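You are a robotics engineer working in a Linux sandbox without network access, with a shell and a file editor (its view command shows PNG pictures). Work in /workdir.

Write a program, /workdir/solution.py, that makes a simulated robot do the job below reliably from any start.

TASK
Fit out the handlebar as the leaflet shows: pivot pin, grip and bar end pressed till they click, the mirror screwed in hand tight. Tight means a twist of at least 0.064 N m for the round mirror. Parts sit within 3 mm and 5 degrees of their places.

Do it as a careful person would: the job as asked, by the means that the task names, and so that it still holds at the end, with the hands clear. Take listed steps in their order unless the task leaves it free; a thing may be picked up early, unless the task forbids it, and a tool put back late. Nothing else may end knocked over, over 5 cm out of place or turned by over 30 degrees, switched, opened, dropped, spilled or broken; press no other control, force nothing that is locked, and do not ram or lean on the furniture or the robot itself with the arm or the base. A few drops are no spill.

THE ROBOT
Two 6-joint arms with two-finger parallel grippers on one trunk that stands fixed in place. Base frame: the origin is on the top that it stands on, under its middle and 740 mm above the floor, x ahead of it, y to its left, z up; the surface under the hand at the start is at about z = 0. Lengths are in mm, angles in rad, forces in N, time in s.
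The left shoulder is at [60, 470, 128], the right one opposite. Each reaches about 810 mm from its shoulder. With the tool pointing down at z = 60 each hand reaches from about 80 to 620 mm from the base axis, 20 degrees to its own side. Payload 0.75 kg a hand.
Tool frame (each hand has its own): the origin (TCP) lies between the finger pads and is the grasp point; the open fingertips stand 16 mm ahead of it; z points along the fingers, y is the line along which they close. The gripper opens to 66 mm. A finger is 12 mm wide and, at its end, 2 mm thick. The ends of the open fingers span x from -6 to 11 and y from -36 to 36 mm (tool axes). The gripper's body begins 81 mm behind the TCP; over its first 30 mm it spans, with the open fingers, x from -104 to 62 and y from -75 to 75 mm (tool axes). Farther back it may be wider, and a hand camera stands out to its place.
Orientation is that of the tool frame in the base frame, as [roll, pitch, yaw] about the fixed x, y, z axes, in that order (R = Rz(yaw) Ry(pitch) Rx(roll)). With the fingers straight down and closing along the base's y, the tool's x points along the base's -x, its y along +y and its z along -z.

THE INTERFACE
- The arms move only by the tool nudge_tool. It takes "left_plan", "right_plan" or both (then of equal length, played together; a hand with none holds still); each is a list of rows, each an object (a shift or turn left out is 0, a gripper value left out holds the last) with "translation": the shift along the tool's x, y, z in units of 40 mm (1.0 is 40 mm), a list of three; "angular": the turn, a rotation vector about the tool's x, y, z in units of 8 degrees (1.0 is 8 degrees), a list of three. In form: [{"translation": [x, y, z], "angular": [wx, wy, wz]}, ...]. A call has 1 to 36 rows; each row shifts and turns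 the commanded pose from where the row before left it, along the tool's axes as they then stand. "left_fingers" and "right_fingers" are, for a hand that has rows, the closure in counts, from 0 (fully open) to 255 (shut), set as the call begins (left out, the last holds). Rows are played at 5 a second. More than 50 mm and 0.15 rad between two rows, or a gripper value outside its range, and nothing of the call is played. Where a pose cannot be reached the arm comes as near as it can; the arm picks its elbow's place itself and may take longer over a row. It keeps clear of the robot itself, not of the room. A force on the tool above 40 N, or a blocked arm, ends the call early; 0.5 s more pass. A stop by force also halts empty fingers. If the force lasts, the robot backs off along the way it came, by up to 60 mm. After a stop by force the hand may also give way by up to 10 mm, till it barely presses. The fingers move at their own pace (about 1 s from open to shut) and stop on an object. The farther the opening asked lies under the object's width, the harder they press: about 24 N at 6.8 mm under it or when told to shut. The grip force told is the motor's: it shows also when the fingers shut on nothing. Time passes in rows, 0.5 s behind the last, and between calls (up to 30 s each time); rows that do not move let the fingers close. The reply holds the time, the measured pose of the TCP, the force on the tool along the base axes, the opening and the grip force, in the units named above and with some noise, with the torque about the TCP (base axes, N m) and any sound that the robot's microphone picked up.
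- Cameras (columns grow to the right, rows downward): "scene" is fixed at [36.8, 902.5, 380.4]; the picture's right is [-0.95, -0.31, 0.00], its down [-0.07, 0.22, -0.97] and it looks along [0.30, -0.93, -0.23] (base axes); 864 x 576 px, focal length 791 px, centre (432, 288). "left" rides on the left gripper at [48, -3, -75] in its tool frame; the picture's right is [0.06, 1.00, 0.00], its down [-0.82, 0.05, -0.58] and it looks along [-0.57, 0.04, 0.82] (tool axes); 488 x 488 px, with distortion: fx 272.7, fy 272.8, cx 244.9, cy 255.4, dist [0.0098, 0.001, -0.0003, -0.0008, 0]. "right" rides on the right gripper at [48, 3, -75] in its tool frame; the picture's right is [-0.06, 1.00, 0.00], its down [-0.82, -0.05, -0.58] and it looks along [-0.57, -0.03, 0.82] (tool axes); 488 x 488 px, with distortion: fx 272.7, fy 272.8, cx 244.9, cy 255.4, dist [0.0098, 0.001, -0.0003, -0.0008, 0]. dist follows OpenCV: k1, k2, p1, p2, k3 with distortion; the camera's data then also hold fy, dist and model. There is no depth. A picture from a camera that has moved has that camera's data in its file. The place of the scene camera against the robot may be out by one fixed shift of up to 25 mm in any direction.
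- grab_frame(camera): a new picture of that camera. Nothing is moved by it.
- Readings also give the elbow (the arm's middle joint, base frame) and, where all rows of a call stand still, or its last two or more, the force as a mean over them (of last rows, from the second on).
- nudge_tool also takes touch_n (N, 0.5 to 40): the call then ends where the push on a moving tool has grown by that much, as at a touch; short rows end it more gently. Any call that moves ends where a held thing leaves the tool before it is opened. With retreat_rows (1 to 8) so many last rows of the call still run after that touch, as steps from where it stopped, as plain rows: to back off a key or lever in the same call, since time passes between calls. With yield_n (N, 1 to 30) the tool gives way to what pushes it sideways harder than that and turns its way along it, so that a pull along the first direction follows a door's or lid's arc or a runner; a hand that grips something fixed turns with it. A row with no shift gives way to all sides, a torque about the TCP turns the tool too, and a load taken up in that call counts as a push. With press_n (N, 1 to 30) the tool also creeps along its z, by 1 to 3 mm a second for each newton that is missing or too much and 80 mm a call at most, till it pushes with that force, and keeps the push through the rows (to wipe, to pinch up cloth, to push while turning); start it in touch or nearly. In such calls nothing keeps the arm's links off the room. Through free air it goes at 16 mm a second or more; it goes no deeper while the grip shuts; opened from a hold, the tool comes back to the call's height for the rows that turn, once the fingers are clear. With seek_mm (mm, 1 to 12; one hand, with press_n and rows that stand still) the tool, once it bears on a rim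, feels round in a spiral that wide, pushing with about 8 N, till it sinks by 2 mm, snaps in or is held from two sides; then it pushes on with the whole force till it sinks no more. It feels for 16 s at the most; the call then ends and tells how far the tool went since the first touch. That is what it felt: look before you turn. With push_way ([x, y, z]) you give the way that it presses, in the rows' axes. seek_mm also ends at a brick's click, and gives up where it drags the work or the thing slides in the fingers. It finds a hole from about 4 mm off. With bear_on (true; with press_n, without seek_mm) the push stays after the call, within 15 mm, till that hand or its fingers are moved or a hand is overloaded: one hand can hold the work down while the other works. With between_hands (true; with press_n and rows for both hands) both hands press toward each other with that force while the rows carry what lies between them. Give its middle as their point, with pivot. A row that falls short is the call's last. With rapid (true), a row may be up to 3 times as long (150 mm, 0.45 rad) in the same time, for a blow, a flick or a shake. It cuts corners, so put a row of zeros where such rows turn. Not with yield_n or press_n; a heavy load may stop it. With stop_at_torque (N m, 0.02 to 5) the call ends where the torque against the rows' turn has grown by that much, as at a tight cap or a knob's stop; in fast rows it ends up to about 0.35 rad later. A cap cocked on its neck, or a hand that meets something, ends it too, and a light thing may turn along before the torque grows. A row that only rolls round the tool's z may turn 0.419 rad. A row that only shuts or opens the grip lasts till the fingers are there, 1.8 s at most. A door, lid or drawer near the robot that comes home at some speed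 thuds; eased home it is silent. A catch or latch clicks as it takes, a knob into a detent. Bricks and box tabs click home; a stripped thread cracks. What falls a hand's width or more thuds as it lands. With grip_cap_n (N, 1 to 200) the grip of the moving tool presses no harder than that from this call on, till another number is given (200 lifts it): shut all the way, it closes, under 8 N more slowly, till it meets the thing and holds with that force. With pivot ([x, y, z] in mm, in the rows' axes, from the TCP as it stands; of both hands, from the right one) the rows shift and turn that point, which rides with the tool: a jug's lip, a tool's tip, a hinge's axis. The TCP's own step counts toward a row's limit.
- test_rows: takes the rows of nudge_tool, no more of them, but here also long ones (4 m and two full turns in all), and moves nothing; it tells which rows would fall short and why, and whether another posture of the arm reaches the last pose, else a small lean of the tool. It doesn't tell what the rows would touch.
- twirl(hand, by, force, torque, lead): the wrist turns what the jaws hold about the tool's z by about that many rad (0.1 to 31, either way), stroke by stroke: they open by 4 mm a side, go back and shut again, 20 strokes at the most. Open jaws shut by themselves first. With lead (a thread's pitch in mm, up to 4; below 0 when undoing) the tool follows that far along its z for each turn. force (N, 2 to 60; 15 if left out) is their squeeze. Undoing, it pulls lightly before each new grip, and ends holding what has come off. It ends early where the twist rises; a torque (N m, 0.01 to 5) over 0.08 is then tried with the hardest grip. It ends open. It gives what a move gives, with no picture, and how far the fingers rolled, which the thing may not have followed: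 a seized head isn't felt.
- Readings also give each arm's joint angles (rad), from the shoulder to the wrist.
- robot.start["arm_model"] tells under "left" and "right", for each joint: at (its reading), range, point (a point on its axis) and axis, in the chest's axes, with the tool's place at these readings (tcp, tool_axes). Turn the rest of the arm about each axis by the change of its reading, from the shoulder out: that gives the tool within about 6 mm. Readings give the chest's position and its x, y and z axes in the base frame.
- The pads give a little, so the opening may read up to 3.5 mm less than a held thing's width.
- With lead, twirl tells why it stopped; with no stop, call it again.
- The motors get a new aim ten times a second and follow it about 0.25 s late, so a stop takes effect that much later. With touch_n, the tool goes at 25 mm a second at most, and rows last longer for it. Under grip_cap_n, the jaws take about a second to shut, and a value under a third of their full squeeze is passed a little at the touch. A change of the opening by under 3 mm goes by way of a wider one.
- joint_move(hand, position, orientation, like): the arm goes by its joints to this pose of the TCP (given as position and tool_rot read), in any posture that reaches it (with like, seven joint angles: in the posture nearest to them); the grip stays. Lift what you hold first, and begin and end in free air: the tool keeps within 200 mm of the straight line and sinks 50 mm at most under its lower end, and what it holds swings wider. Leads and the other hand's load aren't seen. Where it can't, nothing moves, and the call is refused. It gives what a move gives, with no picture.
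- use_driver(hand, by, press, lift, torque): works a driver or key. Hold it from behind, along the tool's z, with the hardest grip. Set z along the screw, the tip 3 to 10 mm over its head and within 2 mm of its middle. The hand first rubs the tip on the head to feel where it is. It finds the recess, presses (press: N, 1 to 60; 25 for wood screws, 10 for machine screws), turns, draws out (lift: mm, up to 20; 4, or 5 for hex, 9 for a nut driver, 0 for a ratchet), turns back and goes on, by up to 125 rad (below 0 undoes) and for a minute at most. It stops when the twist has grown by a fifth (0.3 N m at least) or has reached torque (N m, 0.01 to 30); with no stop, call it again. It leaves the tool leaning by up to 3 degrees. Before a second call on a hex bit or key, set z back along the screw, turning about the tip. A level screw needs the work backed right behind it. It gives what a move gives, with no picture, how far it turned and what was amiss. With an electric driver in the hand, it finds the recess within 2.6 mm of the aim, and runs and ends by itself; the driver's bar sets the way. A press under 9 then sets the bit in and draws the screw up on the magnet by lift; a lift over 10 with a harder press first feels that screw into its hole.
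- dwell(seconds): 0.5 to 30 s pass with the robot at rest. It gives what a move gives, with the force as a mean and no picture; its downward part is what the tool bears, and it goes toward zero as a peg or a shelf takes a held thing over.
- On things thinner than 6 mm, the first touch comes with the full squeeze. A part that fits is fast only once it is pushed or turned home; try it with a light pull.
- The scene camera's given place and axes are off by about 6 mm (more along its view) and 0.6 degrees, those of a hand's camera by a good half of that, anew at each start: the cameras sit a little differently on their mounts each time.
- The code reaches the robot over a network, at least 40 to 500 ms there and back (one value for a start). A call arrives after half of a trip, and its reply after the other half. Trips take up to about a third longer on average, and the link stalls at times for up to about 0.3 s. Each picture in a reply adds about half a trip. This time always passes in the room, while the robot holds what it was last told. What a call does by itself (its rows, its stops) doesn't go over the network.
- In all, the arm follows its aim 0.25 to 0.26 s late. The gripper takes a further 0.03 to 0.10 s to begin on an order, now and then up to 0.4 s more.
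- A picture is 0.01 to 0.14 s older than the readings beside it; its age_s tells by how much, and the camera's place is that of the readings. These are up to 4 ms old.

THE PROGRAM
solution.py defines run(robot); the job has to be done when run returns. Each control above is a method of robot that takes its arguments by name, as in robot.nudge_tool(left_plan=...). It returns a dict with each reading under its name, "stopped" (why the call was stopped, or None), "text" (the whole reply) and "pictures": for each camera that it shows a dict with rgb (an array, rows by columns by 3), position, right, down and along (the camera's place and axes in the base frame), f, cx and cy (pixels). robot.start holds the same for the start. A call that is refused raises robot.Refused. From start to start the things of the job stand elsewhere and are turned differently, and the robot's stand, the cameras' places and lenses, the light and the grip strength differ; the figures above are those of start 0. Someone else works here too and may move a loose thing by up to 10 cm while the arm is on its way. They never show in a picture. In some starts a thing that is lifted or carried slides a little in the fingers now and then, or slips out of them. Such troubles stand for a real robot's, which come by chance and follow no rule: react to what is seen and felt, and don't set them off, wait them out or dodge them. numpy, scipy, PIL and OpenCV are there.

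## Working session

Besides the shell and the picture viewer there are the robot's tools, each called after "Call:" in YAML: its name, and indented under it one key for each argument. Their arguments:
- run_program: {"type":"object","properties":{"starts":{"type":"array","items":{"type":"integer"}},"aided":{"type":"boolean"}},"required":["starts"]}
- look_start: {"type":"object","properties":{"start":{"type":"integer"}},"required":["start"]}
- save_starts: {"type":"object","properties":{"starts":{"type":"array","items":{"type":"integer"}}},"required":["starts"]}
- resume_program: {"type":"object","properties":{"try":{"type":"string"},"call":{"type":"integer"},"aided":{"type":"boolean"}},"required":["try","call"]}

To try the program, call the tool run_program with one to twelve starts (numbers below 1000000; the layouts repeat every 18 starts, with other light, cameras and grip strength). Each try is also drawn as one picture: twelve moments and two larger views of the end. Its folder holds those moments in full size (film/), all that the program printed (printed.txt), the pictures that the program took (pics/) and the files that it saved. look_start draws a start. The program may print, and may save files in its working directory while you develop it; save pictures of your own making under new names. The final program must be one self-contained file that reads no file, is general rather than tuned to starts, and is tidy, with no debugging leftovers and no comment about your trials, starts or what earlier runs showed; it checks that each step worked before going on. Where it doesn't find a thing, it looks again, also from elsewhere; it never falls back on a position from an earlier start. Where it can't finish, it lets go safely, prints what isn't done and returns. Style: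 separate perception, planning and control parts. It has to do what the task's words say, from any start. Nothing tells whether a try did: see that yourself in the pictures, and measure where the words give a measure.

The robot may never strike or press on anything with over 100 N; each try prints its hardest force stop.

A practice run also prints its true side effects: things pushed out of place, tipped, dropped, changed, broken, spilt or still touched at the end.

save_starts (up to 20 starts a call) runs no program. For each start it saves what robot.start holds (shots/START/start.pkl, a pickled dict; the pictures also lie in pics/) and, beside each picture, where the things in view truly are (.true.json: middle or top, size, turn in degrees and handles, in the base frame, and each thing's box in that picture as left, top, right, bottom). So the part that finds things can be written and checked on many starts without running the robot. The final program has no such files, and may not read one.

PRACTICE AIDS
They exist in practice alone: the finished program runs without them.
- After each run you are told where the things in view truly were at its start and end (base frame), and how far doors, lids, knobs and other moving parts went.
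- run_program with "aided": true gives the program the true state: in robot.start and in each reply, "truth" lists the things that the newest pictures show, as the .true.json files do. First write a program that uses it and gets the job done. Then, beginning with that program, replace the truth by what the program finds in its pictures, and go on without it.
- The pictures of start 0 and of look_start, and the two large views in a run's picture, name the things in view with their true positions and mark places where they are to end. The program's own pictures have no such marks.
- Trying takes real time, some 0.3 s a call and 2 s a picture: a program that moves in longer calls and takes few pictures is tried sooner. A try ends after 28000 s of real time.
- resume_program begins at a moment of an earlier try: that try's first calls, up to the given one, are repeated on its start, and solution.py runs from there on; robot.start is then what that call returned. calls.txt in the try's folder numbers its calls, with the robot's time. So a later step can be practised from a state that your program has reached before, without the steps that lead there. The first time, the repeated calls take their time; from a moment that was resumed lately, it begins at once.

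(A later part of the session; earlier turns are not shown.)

```bash
cd /workdir; cat src/d_world.py src/e_detect.py
```

```text
# ======================================================================================
# Perception: one Kalman filter for the poses of all things and the errors of both arms
# ======================================================================================

STANDING = (0.05, 0.02)     # height (mm) and tilt (degrees) of what stands flat on the table
GOOD_SUPPORT, CLEAR_SUPPORT = 0.5, 0.68
LEAST_SAMPLES = 14


def flat_spread(across, yaw_deg):
    return spread([across, across, STANDING[0]], [STANDING[1], STANDING[1], yaw_deg])


def reading_pose(reply, side):
    return pose(reply[side + "_position"], Rotation.from_euler("xyz", reply[side + "_tool_rot"]).as_matrix())


class Body:
    """A thing whose pose is estimated: in the base frame, on another body or in a hand."""

    def __init__(self, kind, cells):
        self.kind, self.cells = kind, cells
        self.parent = self.local = None

    @property
    def known(self):
        return self.local is not None

    @property
    def pose(self):
        return self.local if self.parent is None else self.parent.pose @ self.local

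    def sensitivity(self, size):
        """How the pose, in its own axes, follows the filter's state."""
        rows = np.zeros((6, size)) if self.parent is None else carrier(self.local) @ self.parent.sensitivity(size)
        rows[:, self.cells] += np.eye(6)
        return rows

    def correct(self, change):
        if self.known:
            self.local = self.local @ step_pose(change[self.cells])


class Arm:
    """An arm's readings, and a linear model of where its tool truly is.

    The last six terms are what the model leaves over near the posture of the latest picture.
    """
    TERMS = 36
    REMAINDER = np.diag([0.9, 0.9, 0.9, 0.004, 0.004, 0.004])
    REMAINDER_RANGE = 0.6

    def __init__(self, side, cells, start):
        self.side, self.cells, self.terms = side, cells, np.zeros(self.TERMS)
        self.anchor = np.zeros(6)
        self.take(start)
        picture = start["pictures"][side]
        axes = Rotation.from_matrix(np.c_[picture["right"], picture["down"], picture["along"]])
        self.mount = inverse(self.reading) @ pose(picture["position"], axes.as_matrix())
        self.mount_support = 0.0
        self.balance = colour_balance(picture)

    def take(self, reply):
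        self.reading = reading_pose(reply, self.side)
        self.joints = solve_joints(self.side, self.reading)
        self.width = reply[self.side + "_gripper_width"]
        self.force = np.array(reply[self.side + "_wrist_force"])
        self.torque = np.array(reply[self.side + "_torque"])
        self._model = self.model(self.reading)

    def nearness(self, joints):
        return np.exp(-np.linalg.norm(joints - self.anchor) / self.REMAINDER_RANGE)

    def model(self, reading):
        """Shift and turn of the tool (base axes) for each term: offsets, sag, gains, mounting."""
        joints, turn, position = solve_joints(self.side, reading), reading[:3, :3], reading[:3, 3]
        motion = jacobian(self.side, joints)
        weight = jacobian(self.side, joints, position - 110 * turn[:, 2])[2]
        travel = joints - (-np.sign(SHOULDERS[self.side][1]), 0.4, 1.2, 0, 1.4, 0)
        return np.hstack([motion * 0.03, motion * weight * 1e-4, motion * travel * 0.02,
                          carrier(pose(position - (300, 0, 100))) * (3, 3, 3, 0.02, 0.02, 0.02),
                          np.kron(np.eye(2), turn) * (1, 1, 1, 0.01, 0.01, 0.01),
                          self.REMAINDER * self.nearness(joints)])

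    @property
    def pose(self):
        error = self._model @ self.terms
        return pose(self.reading[:3, 3] + error[:3], rotation(error[3:]) @ self.reading[:3, :3])

    def reading_for(self, tool):
        """What the arm has to read for its tool to be truly at a pose."""
        reading = tool
        for _ in range(4):
            error = self.model(reading) @ self.terms
            reading = pose(tool[:3, 3] - error[:3], rotation(-error[3:]) @ tool[:3, :3])
        return reading

    def sensitivity(self, size):
        rows = np.zeros((6, size))
        rows[:, self.cells] = np.kron(np.eye(2), self.pose[:3, :3].T) @ self._model
        return rows

    def correct(self, change):
        self.terms = self.terms + change[self.cells]

    def move_anchor(self, covariance):
        """Lets the remainder fade by the way that the arm has come since the last picture."""
        kept = self.nearness(self.joints)
        cells = np.arange(self.cells.stop - 6, self.cells.stop)
        self.terms[-6:] *= kept
        covariance[cells] *= kept
        covariance[:, cells] *= kept
        covariance[cells, cells] += 1 - kept ** 2
        self.anchor = self.joints
        self._model = self.model(self.reading)

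    def find_mount(self, picture):
        """Sets the camera's place on the hand by the outline of the open fingers."""
        view = View(picture, self.mount, balance=self.balance)
        fit = fit_pose(gripper_shape(round(self.width)), view, np.eye(4), spread(3, 0.25))
        if fit.support > self.mount_support + 0.1:
            self.mount, self.mount_support = inverse(fit.pose) @ self.mount, fit.support

    def solids(self):
        return arm_solids(self.side, self.pose, self.width)


class World:
    """Everything that is believed about the room."""

    def __init__(self, start):
        self.arms = {side: Arm(side, slice(i * Arm.TERMS, (i + 1) * Arm.TERMS), start)
                     for i, side in enumerate(SHOULDERS)}
        first = 2 * Arm.TERMS
        kinds = (STUB, LEVER_BOARD, GRIP_BOARD, LEAFLET, STAND) + PARTS
        self.bodies = {kind: Body(kind, slice(first + 6 * i, first + 6 * i + 6)) for i, kind in enumerate(kinds)}
        self.covariance = np.eye(first + 6 * len(kinds))
        self.put(STAND, np.eye(4), flat_spread(1, 1))
        for side, arm in self.arms.items():
            arm.find_mount(start["pictures"][side])

    def __getitem__(self, kind):
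        return self.bodies[kind]

    def put(self, kind, where, covariance, parent=None):
        """Starts a body's estimate anew at a pose in the base frame."""
        body = self[kind]
        body.parent, body.local = parent, where if parent is None else inverse(parent.pose) @ where
        self.covariance[body.cells] = self.covariance[:, body.cells] = 0
        self.covariance[body.cells, body.cells] = covariance

    def forget(self, kind):
        self[kind].parent = self[kind].local = None

    def loosen(self, kind, covariance):
        """Allows for a body having moved."""
        cells = self[kind].cells
        self.covariance[cells, cells] += covariance

    def snapshot(self):
        return self.covariance.copy(), [arm.terms for arm in self.arms.values()], [body.local for body in self.bodies.values()]

    def restore(self, snapshot):
        self.covariance = snapshot[0].copy()
        for arm, terms in zip(self.arms.values(), snapshot[1]):
            arm.terms = terms
        for body, local in zip(self.bodies.values(), snapshot[2]):
            body.local = local

    def solids(self, without=()):
        return [(kind.shape, body.pose) for kind, body in self.bodies.items() if body.known and kind not in without]

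    def view(self, side, picture):
        for arm in self.arms.values():
            arm.move_anchor(self.covariance)
        arm = self.arms[side]
        return self.aim(View(picture, None, balance=arm.balance), side)

    def aim(self, view, side, *without):
        """Gives a view the newest estimate of its camera and of all that may hide a thing."""
        arm = self.arms[side]
        view.camera = arm.pose @ arm.mount
        view.covers = self.solids((*without, STAND)) + arm.solids()[:1] + self.arms[OTHER[side]].solids()
        return view

    def doubt(self, side, kind):
        """How a body's pose, as a camera sees it, follows the state, and its covariance."""
        arm, body, size = self.arms[side], self[kind], len(self.covariance)
        rows = body.sensitivity(size) - carrier(inverse(arm.pose) @ body.pose) @ arm.sensitivity(size)
        middle = shift(*np.mean([piece.centre for piece in kind.shape], axis=0))
        sight = place(inverse(body.pose @ middle), place(arm.pose, arm.mount[:3, 3]))
        blur = spread(0.0005 * np.linalg.norm(sight), 0.08)
        blur[:3, :3] += 0.002 ** 2 * np.outer(sight, sight)
        return rows, rows @ self.covariance @ rows.T + carried(blur, inverse(middle))

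    def observe(self, view, side, kind, start=None):
        """Fits a known body to a view; a fit that the picture bears out updates the filter."""
        rows, expected = self.doubt(side, kind)
        given = kind.shape, self.aim(view, side, kind), self[kind].pose, expected
        fit = best_fit(*given) if start is None else fit_pose(*given, start)
        large = kind not in PARTS
        fit.taken = fit.support >= GOOD_SUPPORT + 0.17 * (large and fit.searched) and fit.count >= (40 if large else LEAST_SAMPLES)
        if fit.taken:
            gain = self.covariance @ rows.T @ np.linalg.inv(expected)
            change = gain @ step_between(self[kind].pose, fit.pose)
            self.covariance -= gain @ (expected - fit.covariance) @ gain.T
            self.covariance = (self.covariance + self.covariance.T) / 2
            for item in (*self.arms.values(), *self.bodies.values()):
                item.correct(change)
        return fit



    def track(self, views, kind, allowances):
        """Refits a part in several views, allowing for no more of a move than they ask for; True if it is seen."""
        before, best = self.snapshot(), None
        for allowance in allowances:
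            self.restore(before)
            self.loosen(kind, allowance)
            fits = [self.observe(view, side, kind) for side, view in views.items()]
            supports = [fit.support for fit in fits if fit.count >= LEAST_SAMPLES]
            if not best or sum(supports) > best[0] + 0.08:
                best = sum(supports), any(fit.taken for fit in fits), self.snapshot()
            if min(supports, default=1) > CLEAR_SUPPORT:
                break
        self.restore(best[2])
        return best[1]
# ======================================================================================
# Perception: finding things whose place is not known
# ======================================================================================

WEAK_MERIT, FAIR_MERIT, SURE_MERIT = 0.33, 0.48, 0.6
BENCH = np.array([[20.0, -600], [650, 600]])
SLABS = [kind.shape[0] for kind in (STUB, LEVER_BOARD, GRIP_BOARD)]        # what a part may lie on


@dataclass(eq=False)
class Rest:
    """A way in which a thing may lie: its pose over a spot on the table, and how loosely that holds."""
    pose: np.ndarray
    level: float                # the height at which most of its outline lies
    height_doubt: float = STANDING[0]
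    tilt_doubt: float = STANDING[1]
    swing: float = np.pi        # how far it may be turned either way; 0 where a turn does not show

    def covariance(self, across, yaw_deg):
        doubts = spread([across, across, self.height_doubt], [self.tilt_doubt, self.tilt_doubt, yaw_deg])
        return carried(doubts, self.pose)


def lying(height, turn=np.eye(4), centre=(0, 0, 0), height_doubt=6.0, tilt_doubt=5.0):
    return Rest(shift(z=height) @ turn @ shift(*-np.array(centre)), height, height_doubt, tilt_doubt)


def upright(height, level, turn=np.eye(4)):
    return Rest(shift(z=height + BOARD_TOP / 2) @ turn, level + BOARD_TOP / 2, BOARD_TOP / 2, 0.5, swing=0)


RESTS = {STUB: [Rest(np.eye(4), 14)], LEVER_BOARD: [Rest(np.eye(4), BOARD_TOP)],
         GRIP_BOARD: [Rest(np.eye(4), BOARD_TOP)], LEAFLET: [Rest(np.eye(4), 5, swing=0.6)],
         LEVER: [lying(15, spin(EX, flip), (73, 14, 0), 8, 9) for flip in (0, np.pi)],
         PIN: [upright(16.5, 29), lying(9, spin(EY, 84 * DEG)), upright(16.5, 8, spin(EX, np.pi))],
         RING: [upright(2.5, 4, spin(EY, -np.pi / 2)), lying(26)],
         TUBE: [lying(23), upright(59.5, 5, spin(EY, -np.pi / 2))],
         GRIP: [lying(27), upright(59, 5, spin(EY, -np.pi / 2))],
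         PLUG: [lying(22), upright(28, 18, spin(EY, np.pi / 2))],
         MIRROR: [lying(11, spin(EX, side * np.pi / 2), (0, 0, 90)) for side in (-1, 1)]}


@functools.lru_cache(maxsize=None)
def appearance(kind):
    """A thing's shape with the parts that belong on it."""
    return kind.shape + [Piece(place(where, piece.points), piece.paint, piece.trust, piece.crease.any())
                         for part, (board, where) in HOLDERS.items() if board is kind for piece in part.shape]


@functools.lru_cache(maxsize=None)
def slices(kind, rest):
    """The outline from above and the paint of each piece that lies near a rest's level, lowest first."""
    if kind is LEAFLET:
        return [(np.array([[0, -210], [40, -210], [40, 210], [0, 210]]), "paper")]
    found = []
    for piece in appearance(kind):
        points = place(rest.pose, piece.points)
        low, high = points[:, 2].min(), points[:, 2].max()
        if piece.paint and low < rest.level + 12 and (high < rest.level + 60 or not rest.swing):
            found.append((high, points[ConvexHull(points[:, :2]).vertices, :2], piece.paint))
    return [entry[1:] for entry in sorted(found, key=lambda entry: entry[0])]


def template(outlines, yaw, scale, half):
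    """Kernels that answer to a top view: one for each paint, and two for its outline."""
    paints = sorted({paint for _, paint in outlines})
    labels = np.zeros((2 * half + 1,) * 2, np.uint8)
    for corners, paint in outlines:
        pixels = corners @ rotation(EZ * yaw)[:2, :2].T / scale + half
        cv2.fillConvexPoly(labels, np.round(pixels * 16).astype(np.int32), paints.index(paint) + 1, shift=4)
    kernels, disc = {}, cv2.getStructuringElement(cv2.MORPH_ELLIPSE, (9, 9))
    for index, paint in enumerate(paints):
        mask = (labels == index + 1).astype(np.float32)
        inner, halo = mask - cv2.erode(mask, disc), cv2.dilate(mask, disc) - mask
        kernels[paint] = inner - halo * inner.sum() / max(halo.sum(), 1)
    total = sum(np.maximum(kernel, 0).sum() for kernel in kernels.values())
    edges = edge_field(cv2.GaussianBlur((labels > 0).astype(np.float32), (0, 0), 0.6), 0.02)
    edges /= np.linalg.norm(edges, axis=2).sum()
    return {paint: kernel / total for paint, kernel in kernels.items()} | {0: edges[..., 0], 1: edges[..., 1]}


def level_maps(view, level, scale, paints, masks):
    """The picture laid out on a level, less what shows the masks: its corner, paint odds and edge field."""
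    eye = view.camera[:3, 3]
    frame = view.on_level(np.array(list(itertools.product((0, 0.5, 1), repeat=2))) * view.size, level)[:, :2]
    low = np.max([frame.min(0), eye[:2] - 1.3 * eye[2], BENCH[0]], axis=0)
    high = np.min([frame.max(0), eye[:2] + 1.3 * eye[2], BENCH[1]], axis=0)
    x, y = np.meshgrid(*(np.arange(a, max(a, b) + 9 * scale, scale) for a, b in zip(low, high)))
    points = np.dstack([x, y, np.full(x.shape, level)])
    pixels, ground = view.pixels(points), eye + (points[1::3, 1::3] - eye) * eye[2] / (eye[2] - level)
    masked = hidden_from(eye, ground.reshape(-1, 3), masks, 2.5).reshape(ground.shape[:2]).astype(np.float32)
    shown = (view.inside(pixels) * (cv2.resize(masked, x.shape[::-1]) < 0.3)).astype(np.float32)
    maps = {paint: (view.sample(view.painted(paint), pixels) - 0.5) * shown for paint in paints}
    edges = edge_field(np.log(view.sample(view.smooth, pixels) + 25), 0.003) * cv2.erode(shown, None)[..., None]
    edges = cv2.GaussianBlur(edges, (0, 0), 1.2)
    return low, maps | {0: edges[..., 0], 1: edges[..., 1]}


def proposals(view, kind, rest, count=4):
    """The best spots (score, flat pose) for a thing that lies in a certain way."""
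    outlines = slices(kind, rest)
    radius = max(np.linalg.norm(corners, axis=1).max() for corners, _ in outlines)
    scale = np.clip(radius / 45, 1.2, 4)
    masks = [([piece for piece in shape if kind not in PARTS or piece not in SLABS], where) for shape, where in view.covers]
    corner, maps = level_maps(view, rest.level, scale, {paint for _, paint in outlines}, masks)
    yaws = np.linspace(-rest.swing, rest.swing, int(0.5 * rest.swing * radius / scale) + 1, endpoint=False)
    half, (rows, columns) = int(radius / scale) + 6, maps[0].shape
    size = [fft.next_fast_len(max(length + half, 2 * half + 1), True) for length in (rows, columns)]
    spectra = {key: fft.rfft2(image, size) for key, image in maps.items()}
    scores = np.array([fft.irfft2(sum(spectra[key] * fft.rfft2(kernel[::-1, ::-1], size)
                                      for key, kernel in template(outlines, yaw, scale, half).items()), size)
                       for yaw in yaws])[:, half:half + rows, half:half + columns]
    found = []
    for _ in range(count):
        turn, row, column = np.unravel_index(scores.argmax(), scores.shape)
        found.append((scores.max(), flat_pose(*corner + scale * np.array([column, row]), yaws[turn])))
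        alike = np.abs(wrap(yaws - yaws[turn])) < 35 * DEG
        scores[alike, max(row - 15, 0):row + 16, max(column - 15, 0):column + 16] = -1
    return found


def likeness(shape, view, where):
    """How far a shape's paints show just inside its outline; each paint counts by the root of its share."""
    edges = outline(shape, where, view)
    if len(edges) < 8:
        return 0.0
    to_camera = inverse(view.camera) @ where
    pixels, normals = edge_normals(view, to_camera, edges)
    inner = pixels + 2 * normals * inward_signs(shape, view, to_camera, edges, pixels, normals)[:, None]
    paints = np.array([piece.paint or "" for piece in shape])[edges.piece]
    odds = [view.sample(view.painted(paint), inner[paints == paint][None])[0] for paint in set(paints) - {""}]
    return np.average([values.mean() for values in odds], weights=[len(values) ** 0.5 for values in odds])


@dataclass
class Sighting:
    merit: float
    view: View
    side: str
    rest: Rest
    spot: np.ndarray
    pose: np.ndarray


def sightings(world, view, side, kind):
    """The places in a view where a thing may be, the most likely first. The world's belief stays as it is."""
    found, arm, shape = [], world.arms[side], appearance(kind)
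    world.aim(view, side, kind, *(part for part in PARTS if world[part].parent is world[kind]))
    bare = copy.copy(view)
    bare.covers = []
    rows = arm.sensitivity(len(world.covariance))
    spots = [(score, spot, rest) for rest in RESTS[kind] for score, spot in proposals(view, kind, rest)]
    spots.sort(key=lambda entry: -entry[0])
    for score, spot, rest in spots[:6]:
        if score < max(0.3, 0.65 * spots[0][0]):
            break
        guess = spot @ rest.pose
        doubt = carried(rows @ world.covariance @ rows.T, inverse(arm.pose) @ guess) + rest.covariance(50, 30)
        pinned = np.linalg.inv(carried(spread([3.5, 3.5, 50], [45, 45, 3]), rest.pose))
        fit = fit_pose(shape, view, guess, np.linalg.inv(np.linalg.inv(doubt) + pinned))
        shown = min(1.5 * fit.count / max(len(outline(shape, fit.pose, bare)), 1), 1)
        merit = fit.support * shown * np.sqrt(likeness(shape, view, fit.pose) * min(score, 1))
        found.append(Sighting(merit, view, side, rest, spot, fit.pose))
    return sorted(found, key=lambda sighting: -sighting.merit)


def adopt(world, kind, sighting):
    """Starts the estimate of a thing at a sighting."""
    rest = sighting.rest
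    world.put(kind, sighting.spot @ rest.pose, rest.covariance(50, 20 if rest.swing else 1))
    world.observe(sighting.view, sighting.side, kind, sighting.pose)
    for part, (board, where) in HOLDERS.items():
        if board is kind and not world[part].known:
            world.put(part, world[kind].pose @ where, spread(1, 0.7), world[kind])


def recognise(world, views, kind):
    """Finds a large thing in wide views, or checks it. Gives the sides whose cameras have seen it."""
    body, seen = world[kind], set()
    if not body.known:
        found = [sighting for side, view in views.items() for sighting in sightings(world, view, side, kind)]
        best = max(found, key=lambda sighting: sighting.merit, default=None)
        if not best or best.merit < SURE_MERIT:
            return seen
        adopt(world, kind, best)
        seen.add(best.side)
    for side in set(views) - seen if kind is not LEAFLET else ():
        fit = world.observe(views[side], side, kind)
        found = sightings(world, views[side], side, kind) if not fit.taken and fit.count > 80 else []
        if found and found[0].merit >= FAIR_MERIT:
            step, expected = step_between(body.pose, found[0].pose), world.doubt(side, kind)[1]
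            if step @ np.linalg.solve(expected + spread(4, 1.5), step) < 30:
                fit = world.observe(views[side], side, kind, found[0].pose)
            elif found[0].merit >= SURE_MERIT:
                adopt(world, kind, found[0])
                fit.taken = True
        if fit.taken:
            seen.add(side)
    return seen
```

```bash
cd /workdir; cat src/f_plan.py
```

```text
# ======================================================================================
# Planning: clearances, paths, grasps and places to look from
# ======================================================================================

FAR = 40.0              # gaps beyond this are all alike
TRANSIT_GAP = 16.0
DOWNWARD = pose(turn=np.diag([-1.0, 1.0, -1.0]))
PAD_X, TIP_Z = 3.5, 16.0
OPEN = 66
HOVER, SPARE = 45.0, 18.0
JOINT_REACH = np.array([450, 450, 400, 200, 200, 130])      # about how far each joint moves the hand, mm / rad
WORKING_SPOT, WORKING_RANGE = np.array([255, -8, -87 * DEG]), np.array([40, 35, 22 * DEG])


def edge_points(shape, spacing):
    """Points along the edges of a shape, thinned out to about one in each cell of that size."""
    points = [np.linspace(start, end, int(np.linalg.norm(end - start) / spacing) + 2)
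              for piece in shape if piece.paint for start, end in piece.points[piece.ends]]
    points = np.vstack(points)
    return points[np.unique(np.floor(points / spacing), axis=0, return_index=True)[1]]


@functools.lru_cache(maxsize=None)
def hand_balls(width):
    """Balls (x, y, z, radius) that fill out the gripper, with more margin far from the tips."""
    finger = edge_points([piece for piece in gripper_shape(width) if piece.trust][1:], 5.0)
    side = [(*point, 0.04 * (TIP_Z - point[2])) for point in finger]
    side += [(x, width / 2 + 17, -62, 21) for x in (-11, 12)]
    side += [(x, y, -93, 24) for x in (-16, 16) for y in (15, 40, 62)]
    middle = [(48, 0, -86, 23), (-80, 0, -128, 41), (-45, 0, -135, 32), (0, 0, -140, 45), (0, 0, -195, 48)]
    return np.vstack([side, np.array(side) * (1, -1, 1, 1), middle])


@functools.lru_cache(maxsize=None)
def part_points(kind):
    return edge_points(kind.shape, 8.0)


def with_part(balls, kind, in_hand):
    points = place(in_hand, part_points(kind))
    return np.vstack([balls, np.c_[points, np.zeros(len(points))]])


def gaps_to(solids, points, radii):
    """The gap between each ball and the nearest solid or the table."""
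    gaps = np.minimum(points[:, 2] - radii, FAR)
    for shape, where in solids:
        low, high = np.min([piece.low for piece in shape], 0), np.max([piece.high for piece in shape], 0)
        local = place(inverse(where), points)
        near = np.flatnonzero(np.maximum(low - local, local - high).max(axis=1) - radii < gaps)
        local = local[near]
        for piece in shape if len(near) else ():
            bound = np.linalg.norm(local - np.clip(local, piece.low, piece.high), axis=1)
            close = bound - radii[near] < gaps[near]
            if piece.paint and close.any():
                depth, index = piece.depth(local[close]), near[close]
                distance = np.where(depth > 0, np.maximum(depth, bound[close]), depth)
                gaps[index] = np.minimum(gaps[index], distance - radii[index])
    return gaps


def clearances(side, tools, balls, solids):
    """The least gap between an arm and the solids at each of many tool poses."""
    links = posture(side, solve_joints(side, tools))
    hand = balls[:, :3] @ tools[:, :3, :3].transpose(0, 2, 1) + tools[:, None, :3, 3]
    forearm = np.linspace(links.elbow, links.wrist, 7, axis=1)[:, :-1]
    points = np.concatenate([hand, forearm, links.corner[:, None]], axis=1).reshape(-1, 3)
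    radii = np.tile(np.r_[balls[:, 3], np.full(6, 50.0), 35.0], len(tools))
    return gaps_to(solids, points, radii).reshape(len(tools), -1).min(1)


def strain(side, tools):
    """The cost of tool poses that lean far or lie near the joints' limits; infinite beyond them."""
    joints = solve_joints(side, tools)
    room = joint_room(joints)
    lean = np.arccos(np.clip(-tools[..., 2, 2], -1, 1))
    cost = lean ** 2 + 0.15 * joints[..., 3] ** 2 + 0.01 * joints[..., 5] ** 2 + 4 * np.maximum(0.25 - room, 0)
    return np.where(room > 0, cost, np.inf)


def choose(side, options, costs, balls, solids, least=0.5, ample=10.0):
    """The index and the cost of the best option, each a series of tool poses, or None."""
    costs = costs + strain(side, options).max(axis=1)
    order = np.argsort(costs)[:np.isfinite(costs).sum()]
    best = None
    for first in range(0, len(order), 16):
        batch = order[first:first + 16]
        if best and costs[batch[0]] >= best[1]:
            break
        gaps = clearances(side, options[batch].reshape(-1, 4, 4), balls, solids).reshape(len(batch), -1).min(1)
        totals = np.where(gaps >= least, costs[batch] + np.maximum(1 - gaps / ample, 0) ** 2, np.inf)
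        if np.isfinite(totals.min()) and (not best or totals.min() < best[1]):
            best = batch[totals.argmin()], totals.min()
    return best


def distance_between(first, second):
    step = step_between(first, second)
    return np.linalg.norm(step[:3]) + 150 * np.linalg.norm(step[3:])


def straight_path(start, goal, spacing=12.0):
    count = int(distance_between(start, goal) / spacing) + 1
    return np.array([blend(start, goal, share) for share in np.arange(1, count + 1) / count])


def joint_path(side, corners, spacing=15.0):
    """Tool poses along straight lines between sets of joint angles, without the first."""
    lines = [np.linspace(first, last, int(np.linalg.norm((last - first) * JOINT_REACH) / spacing) + 2)[1:]
             for first, last in zip(corners, corners[1:])]
    return posture(side, np.vstack(lines)).tool


def escape(side, tool, gaps_at):
    """Joint angles that lead step by step up and away from whatever is near, and the gap at each."""
    random, way = np.random.default_rng(0), [solve_joints(side, tool)]
    gaps = [gaps_at(tool[None])[0]]
    for stride in (12, 16, 22, 30, 35, 40):
        tool = posture(side, way[-1]).tool
        steps = np.vstack([solve_joints(side, np.array([shift(z=stride) @ tool, tool @ shift(z=-stride)])) - way[-1],
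                           random.normal(size=(24, 6)) * stride / 2 / JOINT_REACH])
        halfway, tools = (posture(side, way[-1] + share * steps).tool for share in (0.5, 1))
        room, reached = joint_room(way[-1] + steps), gaps_at(tools)
        merit = reached + 0.4 * tools[:, 2, 3] + 100 * np.minimum(room, 0.1) + 3 * (np.arange(len(steps)) < 2)
        merit[np.minimum(gaps_at(halfway), reached) < min(gaps[-1], TRANSIT_GAP) - 1] = -np.inf
        merit[(room < min(joint_room(way[-1]), 0)) | (np.abs(steps).max(axis=1) > 0.5)] = -np.inf
        if np.isfinite(merit.max()):
            way.append(way[-1] + steps[merit.argmax()])
            gaps.append(reached[merit.argmax()])
    return np.array(way), np.array(gaps)


def plan_path(side, start, goal, balls, solids):
    """A free path as a list of tool poses: straight if that will do, else up, over and down; or None."""
    def gaps_at(tools):
        return clearances(side, tools, balls, solids)

    def free(path, gap):
        return all(gaps_at(path[i::4]).min() >= gap for i in range(min(4, len(path))))

    least = gaps_at(np.array([start, goal]))
    if least[1] < min(least[0], 0) - 3:
        return None
    if distance_between(start, goal) < 90:
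        path = straight_path(start, goal)
        if joint_room(solve_joints(side, path)).min() > -0.12 and free(path, min(*least, 8) - 1):
            return list(path)
    (out, out_gaps), (back, back_gaps) = (escape(side, end, gaps_at) for end in (start, goal))
    random = np.random.default_rng(0)
    bows = [(0, -0.3 * k, -0.1 * k, 0, 0, 0) for k in range(3)]
    wild = list(random.normal((0, -0.4, 0, 0, 0, 0), (0.4, 0.3, 0.3, 0.3, 0.3, 0.5), (25, 6)))
    for wanted, bow in [(26, bow) for bow in bows] + [(TRANSIT_GAP - 3, bow) for bow in bows + wild]:
        gap = min(wanted, out_gaps.max(), back_gaps.max())
        exits = (np.flatnonzero(gaps >= gap)[::-1][::2] for gaps in (out_gaps, back_gaps))
        for first, last in sorted(itertools.product(*exits), key=sum):
            via = np.clip((out[first] + back[last]) / 2 + bow, JOINT_LOW, JOINT_HIGH)
            if free(joint_path(side, [out[first], via, back[last]]), gap - 2):
                return [*joint_path(side, [*out[:first + 1], via, *back[last::-1]])[:-1], goal]
    return None


@dataclass
class Hold:
    """A way to hold a part: the tool's pose in the part's frame, and the opening on the way in."""
    tool: np.ndarray
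    cost: float
    width: float
    opening: float


def pinch(point, turn, overlap, pad=PAD_X):
    """The tool pose whose pads meet at a point, with the fingertips reaching some way past it."""
    return shift(*point) @ turn @ shift(-pad, 0, overlap - TIP_Z)


def pinches(points, overlap, width, tilts, best_tilt, flip_cost, turn=DOWNWARD, pad=PAD_X):
    """Holds at points, with the wrist tilted toward the part's +x; unflipped, the camera is there too."""
    return [Hold(pinch(point, spin(EY, tilt * DEG) @ turn @ spin(EZ, np.pi * (1 - flip)), overlap, pad),
                 0.15 * rank + ((tilt - best_tilt) / 40) ** 2 + flip * min(flip_cost, 9), width, min(width + SPARE, OPEN))
            for rank, point in enumerate(points) for tilt in tilts for flip in range(1 + (flip_cost < np.inf))]


def holds(kind):
    if kind is LEVER:
        points = [(62, 25.1, 0), (78, 25.3, 0), (98, 24.5, 0), (124, 26, 0)]
        return [replace(hold, cost=hold.cost + 0.15 * (4 - overlap))
                for overlap in (4, 2) for hold in pinches(points, overlap, 8.5, (-30, -18, -9, 0, 9, 18, 30), 0, 0)]
    if kind is PIN:
        return pinches([(0, 0, 10.7)], 4.5, 12.8, (-55, -45, -30, -15, 0, 15, 30, 45, 55), 15, np.inf)
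    if kind is RING:
        return pinches([(0, 0, 0)], 5, 36, (-30, -15, 0, 12, 24, 36, 50, 65), 24, 1.5, pad=2)
    if kind is TUBE:
        return pinches([(5, 0, 0), (-10, 0, 0), (18, 0, 0)], 7, 27, (-30, -15, 0, 15, 30), 10, 1)
    if kind is GRIP:
        return pinches([(5, 0, 0), (-10, 0, 0), (18, 0, 0)], 8, 34.2, (-30, -15, 0, 15, 30), 10, 1)
    if kind is PLUG:
        return pinches([(15, 0, 0)], 5.5, 30.8, (-30, -15, 0, 15, 30, 45, 60), 15, 1)
    return pinches([(0, 1.2, MIRROR_HEAD)], 10, 19.4, (0,), 0, 0, pad=0)


def rolls(kind, count):
    """Turns of a part about its axis."""
    return np.array([spin(kind.axis, angle) for angle in np.arange(count) * 2 * np.pi / count])


def vantages(target, distances, lowest):
    """Camera poses all round a point: for each place, many ways to turn the camera roughly toward it."""
    distance, height, bearing = np.array(list(itertools.product(distances, range(lowest, 90, 11), range(0, 360, 18)))).T
    upright = Rotation.from_euler("ZX", np.c_[bearing, -90 - height], degrees=True).as_matrix()
    angles = np.random.default_rng(0).uniform((-180, -30, -22), (180, -2, 22), (40 * len(upright), 3))
    cameras = np.tile(np.eye(4), (len(upright), 40, 1, 1))
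    cameras[..., :3, :3] = upright[:, None] @ Rotation.from_euler("ZXY", angles, degrees=True).as_matrix().reshape(-1, 40, 3, 3)
    cameras[..., :3, 3] = (target - distance[:, None] * upright[..., 2])[:, None]
    return cameras.reshape(-1, 4, 4)


def framing_cost(cameras, points):
    """The cost of points that lie off the middle of the picture, outside it or behind the open fingers."""
    local = (points - cameras[:, None, :3, 3]) @ cameras[:, :3, :3]
    u, v = np.abs(local[..., 0] / local[..., 2]), local[..., 1] / local[..., 2]
    lost = (u > 0.75) | (np.abs(v) > 0.78) | (v > -0.28) & (u > 0.28)
    return 3 * lost.mean(axis=1) + 2 * (u.mean(axis=1) ** 2 + (v.mean(axis=1) + 0.28) ** 2)


def plan_vantage(arm, points, distances, solids, covers, height=55, unlike=()):
    """A tool pose from which the camera sees the points, from about that height and from a new side."""
    target = points.mean(axis=0)
    cameras = vantages(target, distances, min(height, 25) - 10)
    cameras = cameras[np.isfinite(strain(arm.side, cameras @ inverse(arm.mount)))]
    eyes, tools = cameras[:, :3, 3], cameras @ inverse(arm.mount)
    ranges = np.linalg.norm(eyes - target, axis=1)
    ways = (eyes - target) / ranges[:, None]
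    costs = ((np.arcsin(ways[:, 2]) / DEG - height) / 30) ** 2 + (ranges / distances[0] - 1) * 1.5
    costs += 0.15 * np.abs(solve_joints(arm.side, tools) - arm.joints) @ (1, 1, 1, 0.5, 0.5, 0.5)
    costs += framing_cost(cameras, points) + sum(3 * (ways @ unit(eye - target)) ** 4 for eye in unlike)
    places, index = np.unique(eyes.round(1), axis=0, return_inverse=True)
    costs += 5 * np.array([hidden_from(eye, points, covers).mean() for eye in places])[index.ravel()]
    best = choose(arm.side, tools[:, None], costs, hand_balls(OPEN), solids, TRANSIT_GAP, 30)
    return best and tools[best[0]]


def plan_mating(side, kind, seat, in_hand, distances, width, solids, least=0.5):
    """The roll of a held part that lets it go to its seat from those distances, and the cost."""
    ends = seat @ rolls(kind, 1 if kind is LEVER else 24)
    options = np.stack([ends @ shift(*kind.axis * distance) @ inverse(in_hand) for distance in distances], axis=1)
    best = choose(side, options, np.zeros(len(ends)), hand_balls(round(width)), solids, least, ample=4)
    return best and (ends[best[0]], best[1])


def plan_pick(side, kind, where, seat, distances, solids, seat_solids):
    """The best hold with which a part can be both taken and fitted, and the part's pose rolled to suit."""
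    best = (np.inf, None)
    narrow = [replace(hold, cost=hold.cost + 0.3, opening=hold.width + 9) for hold in holds(kind)]
    for hold in sorted(holds(kind) + narrow, key=lambda hold: hold.cost):
        if hold.cost >= best[0]:
            break
        poses = where @ rolls(kind, 36 if kind.round else 1)
        options = np.stack([poses @ hold.tool @ shift(z=-back) for back in (0, 4, 12, HOVER)], axis=1)
        taken = choose(side, options, np.zeros(len(poses)), hand_balls(round(hold.opening)), solids, -1, 3)
        if taken and hold.cost + taken[1] < best[0]:
            fitted = plan_mating(side, kind, seat, inverse(hold.tool), distances, hold.width + 8, seat_solids)
            if fitted and hold.cost + taken[1] + fitted[1] < best[0]:
                best = hold.cost + taken[1] + fitted[1], (hold, poses[taken[0]])
    return best[1]


def tool_for(kind, target, in_hand, near):
    """The tool pose that puts a held part on a target; a free roll is set to keep the tool as it is."""
    if kind is not LEVER:
        now = (near @ in_hand)[:3, :3]
        target = pose(target[:3, 3], turn_between(now @ kind.axis, target[:3, :3] @ kind.axis) @ now)
    return target @ inverse(in_hand)


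def stub_holds(end):
    """Holds on the stub's post or on its bar, for sliding it over the mat."""
    options = []
    for roll in (0, -18, 18, -36, 36):
        turn = spin(EX, roll * DEG) @ DOWNWARD
        if end == "post":
            found = pinches([(-121, 0, 84)], 4, 39.4, (-40, -25, -10, 5, 20), -15, 0, turn)
        else:
            found = pinches([(55, 0, BAR_Z), (85, 0, BAR_Z)], 9, 22, (-5, 10, 25, 40), 15, 0, turn)
        options += [replace(hold, cost=hold.cost + (end == "post") * (roll / 25) ** 2) for hold in found]
    return options


def plan_two_holds(path, solids):
    """For each hand a hold with which the two can slide the stub along a path, or None."""
    path, best = np.array(path), (np.inf, None)
    some = path[np.linspace(0, len(path) - 1, 5).round().astype(int)]
    for sides in itertools.permutations(SHOULDERS):
        chosen, total, others = {}, 0, []
        for side, end in zip(sides, ("post", "bar")):
            options = [hold for hold in stub_holds(end) if np.isfinite(strain(side, path @ hold.tool)).all()]
            if not options:
                break
            tools = np.array([[some[0] @ hold.tool @ shift(z=-HOVER), *(some @ hold.tool),
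                               some[-1] @ hold.tool @ shift(z=-HOVER)] for hold in options])
            costs = np.array([hold.cost for hold in options])
            for step, other in enumerate(others):
                costs[clearances(side, tools[:, step], hand_balls(OPEN), other) < 8] = np.inf
            costs[clearances(side, tools[:, 1], hand_balls(OPEN), [(STUB.shape, some[0])]) < 2] = np.inf
            found = choose(side, tools, costs, hand_balls(OPEN), solids, 8, 25)
            if not found:
                break
            chosen[side], total = options[found[0]], total + found[1]
            others = [arm_solids(side, tool, OPEN) for tool in tools[found[0]]]
        else:
            best = min(best, (total, chosen), key=lambda option: option[0])
    return best[1]


def ground_points(kind, where):
    """Points round what a thing has standing in the way of the stub's plate."""
    points = place(where, edge_points(kind.shape if kind in PARTS else kind.shape[:1], 14.0))
    return points[points[:, 2] < (60 if kind in PARTS else 12), :2]


def plate_gaps(spots, points):
    """The gap between the stub's plate at many spots (x, y, yaw) and the nearest of some points."""
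    x, y = (points[:, i].astype(np.float32) - spots[..., i, None].astype(np.float32) for i in (0, 1))
    cosine, sine = np.cos(spots[..., 2:], dtype=np.float32), np.sin(spots[..., 2:], dtype=np.float32)
    return np.maximum(np.abs(x * cosine + y * sine) - 140, np.abs(y * cosine - x * sine) - 60).min(axis=-1, initial=60)


def awkwardness(spots):
    """The cost of spots for the stub: off the working spot, or with the boss or the lever far from the left arm."""
    miss = spots - WORKING_SPOT
    miss[:, 2] = wrap(miss[:, 2])
    cost = np.sum((miss / WORKING_RANGE) ** 2, axis=1)
    for point, reach in ((BOSS, 465), ((-10, 61, 0), 545)):
        away = spots[:, :2] + (turns_about(2, spots[:, 2]) @ point - SHOULDERS["left"])[:, :2]
        cost += (np.maximum(np.linalg.norm(away, axis=1) - reach, 0) / 10) ** 2
    return cost


def plan_slide(start, fixed, loose):
    """A path of spots for the stub to the working spot, clear of fixed and of loose points."""
    def paths(ways):
        corners = np.concatenate([np.broadcast_to(start, (len(ways), 1, 3)), ways], axis=1)
        return np.concatenate([np.linspace(corners[:, i], corners[:, i + 1], 9, axis=1)[:, 1:] for i in range(3)], axis=1)

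    def costs(ways):
        spots = paths(ways)
        total = np.linalg.norm(np.diff(spots, axis=1, prepend=spots[:, :1] * 0 + start) * (1, 1, 100), axis=2).sum(1) / 250
        for points, wanted, weight in ((fixed, 25, 10), (loose, 25, 6)):
            gaps = plate_gaps(spots, points)
            allowed = np.minimum(wanted, plate_gaps(start, points) + 4 * np.arange(gaps.shape[1]))
            total += weight * (np.maximum(allowed - gaps, 0).max(axis=1) / wanted) ** 2 + 2 * (1 - gaps[:, -1] / 60) ** 2
        return total + 3 * awkwardness(ways[:, -1])

    random, best = np.random.default_rng(0), (np.inf, None)
    turn = wrap(WORKING_SPOT[2] - start[2])
    for turn in [turn] + [turn - np.sign(turn) * 2 * np.pi] * int(abs(turn) > 1.7):
        elite = np.linspace(start, (*WORKING_SPOT[:2], start[2] + turn), 4)[None, 1:]
        for scale in (1, 0.7, 0.5, 0.3, 0.2, 0.1, 0.05):
            steps = random.normal(size=(400, 3, 3)) * scale * np.array([(60, 60, 0.5)] * 2 + [WORKING_RANGE / 2])
            ways = np.concatenate([elite, elite[random.integers(len(elite), size=400)] + steps])
            elite = ways[np.argsort(costs(ways))[:10]]
        best = min(best, (costs(elite[:1])[0], paths(elite[:1])[0]), key=lambda option: option[0])
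    return np.vstack([start, best[1]])


def plan_lay_down(side, kind, in_hand, width, solids):
    """A tool pose that rests a held part on free mat, or None."""
    resting = [rest.pose for rest in RESTS[kind] if rest.swing or kind is RING]
    resting = np.array([where @ roll for where in resting for roll in rolls(kind, 12 if kind.round else 1)])
    resting[:, 2, 3] -= [place(where, part_points(kind))[:, 2].min() - 1 for where in resting]
    spots = [flat_pose(x, y, yaw) for x in range(130, 500, 60) for y in range(-420, 421, 60) for yaw in np.arange(8) * np.pi / 4]
    tools = (np.array(spots)[:, None] @ resting @ inverse(in_hand)).reshape(-1, 4, 4)
    costs = np.linalg.norm(tools[:, :2, 3] - (300, 0.3 * SHOULDERS[side][1]), axis=1) / 300
    costs[tools[:, 2, 2] > -0.55] = np.inf
    lifted = [(shape, shift(z=20) @ where) for shape, where in solids]
    tools = tools[np.argsort(costs + strain(side, tools))[:1500]]
    roomy = clearances(side, shift(z=20) @ tools, with_part(hand_balls(round(width) + 14), kind, in_hand), lifted) > 15
    best = roomy.any() and choose(side, tools[roomy, None], np.arange(roomy.sum()) / 500, hand_balls(round(width)), solids, -1, 3)
    return tools[roomy][best[0]] if best else None
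```

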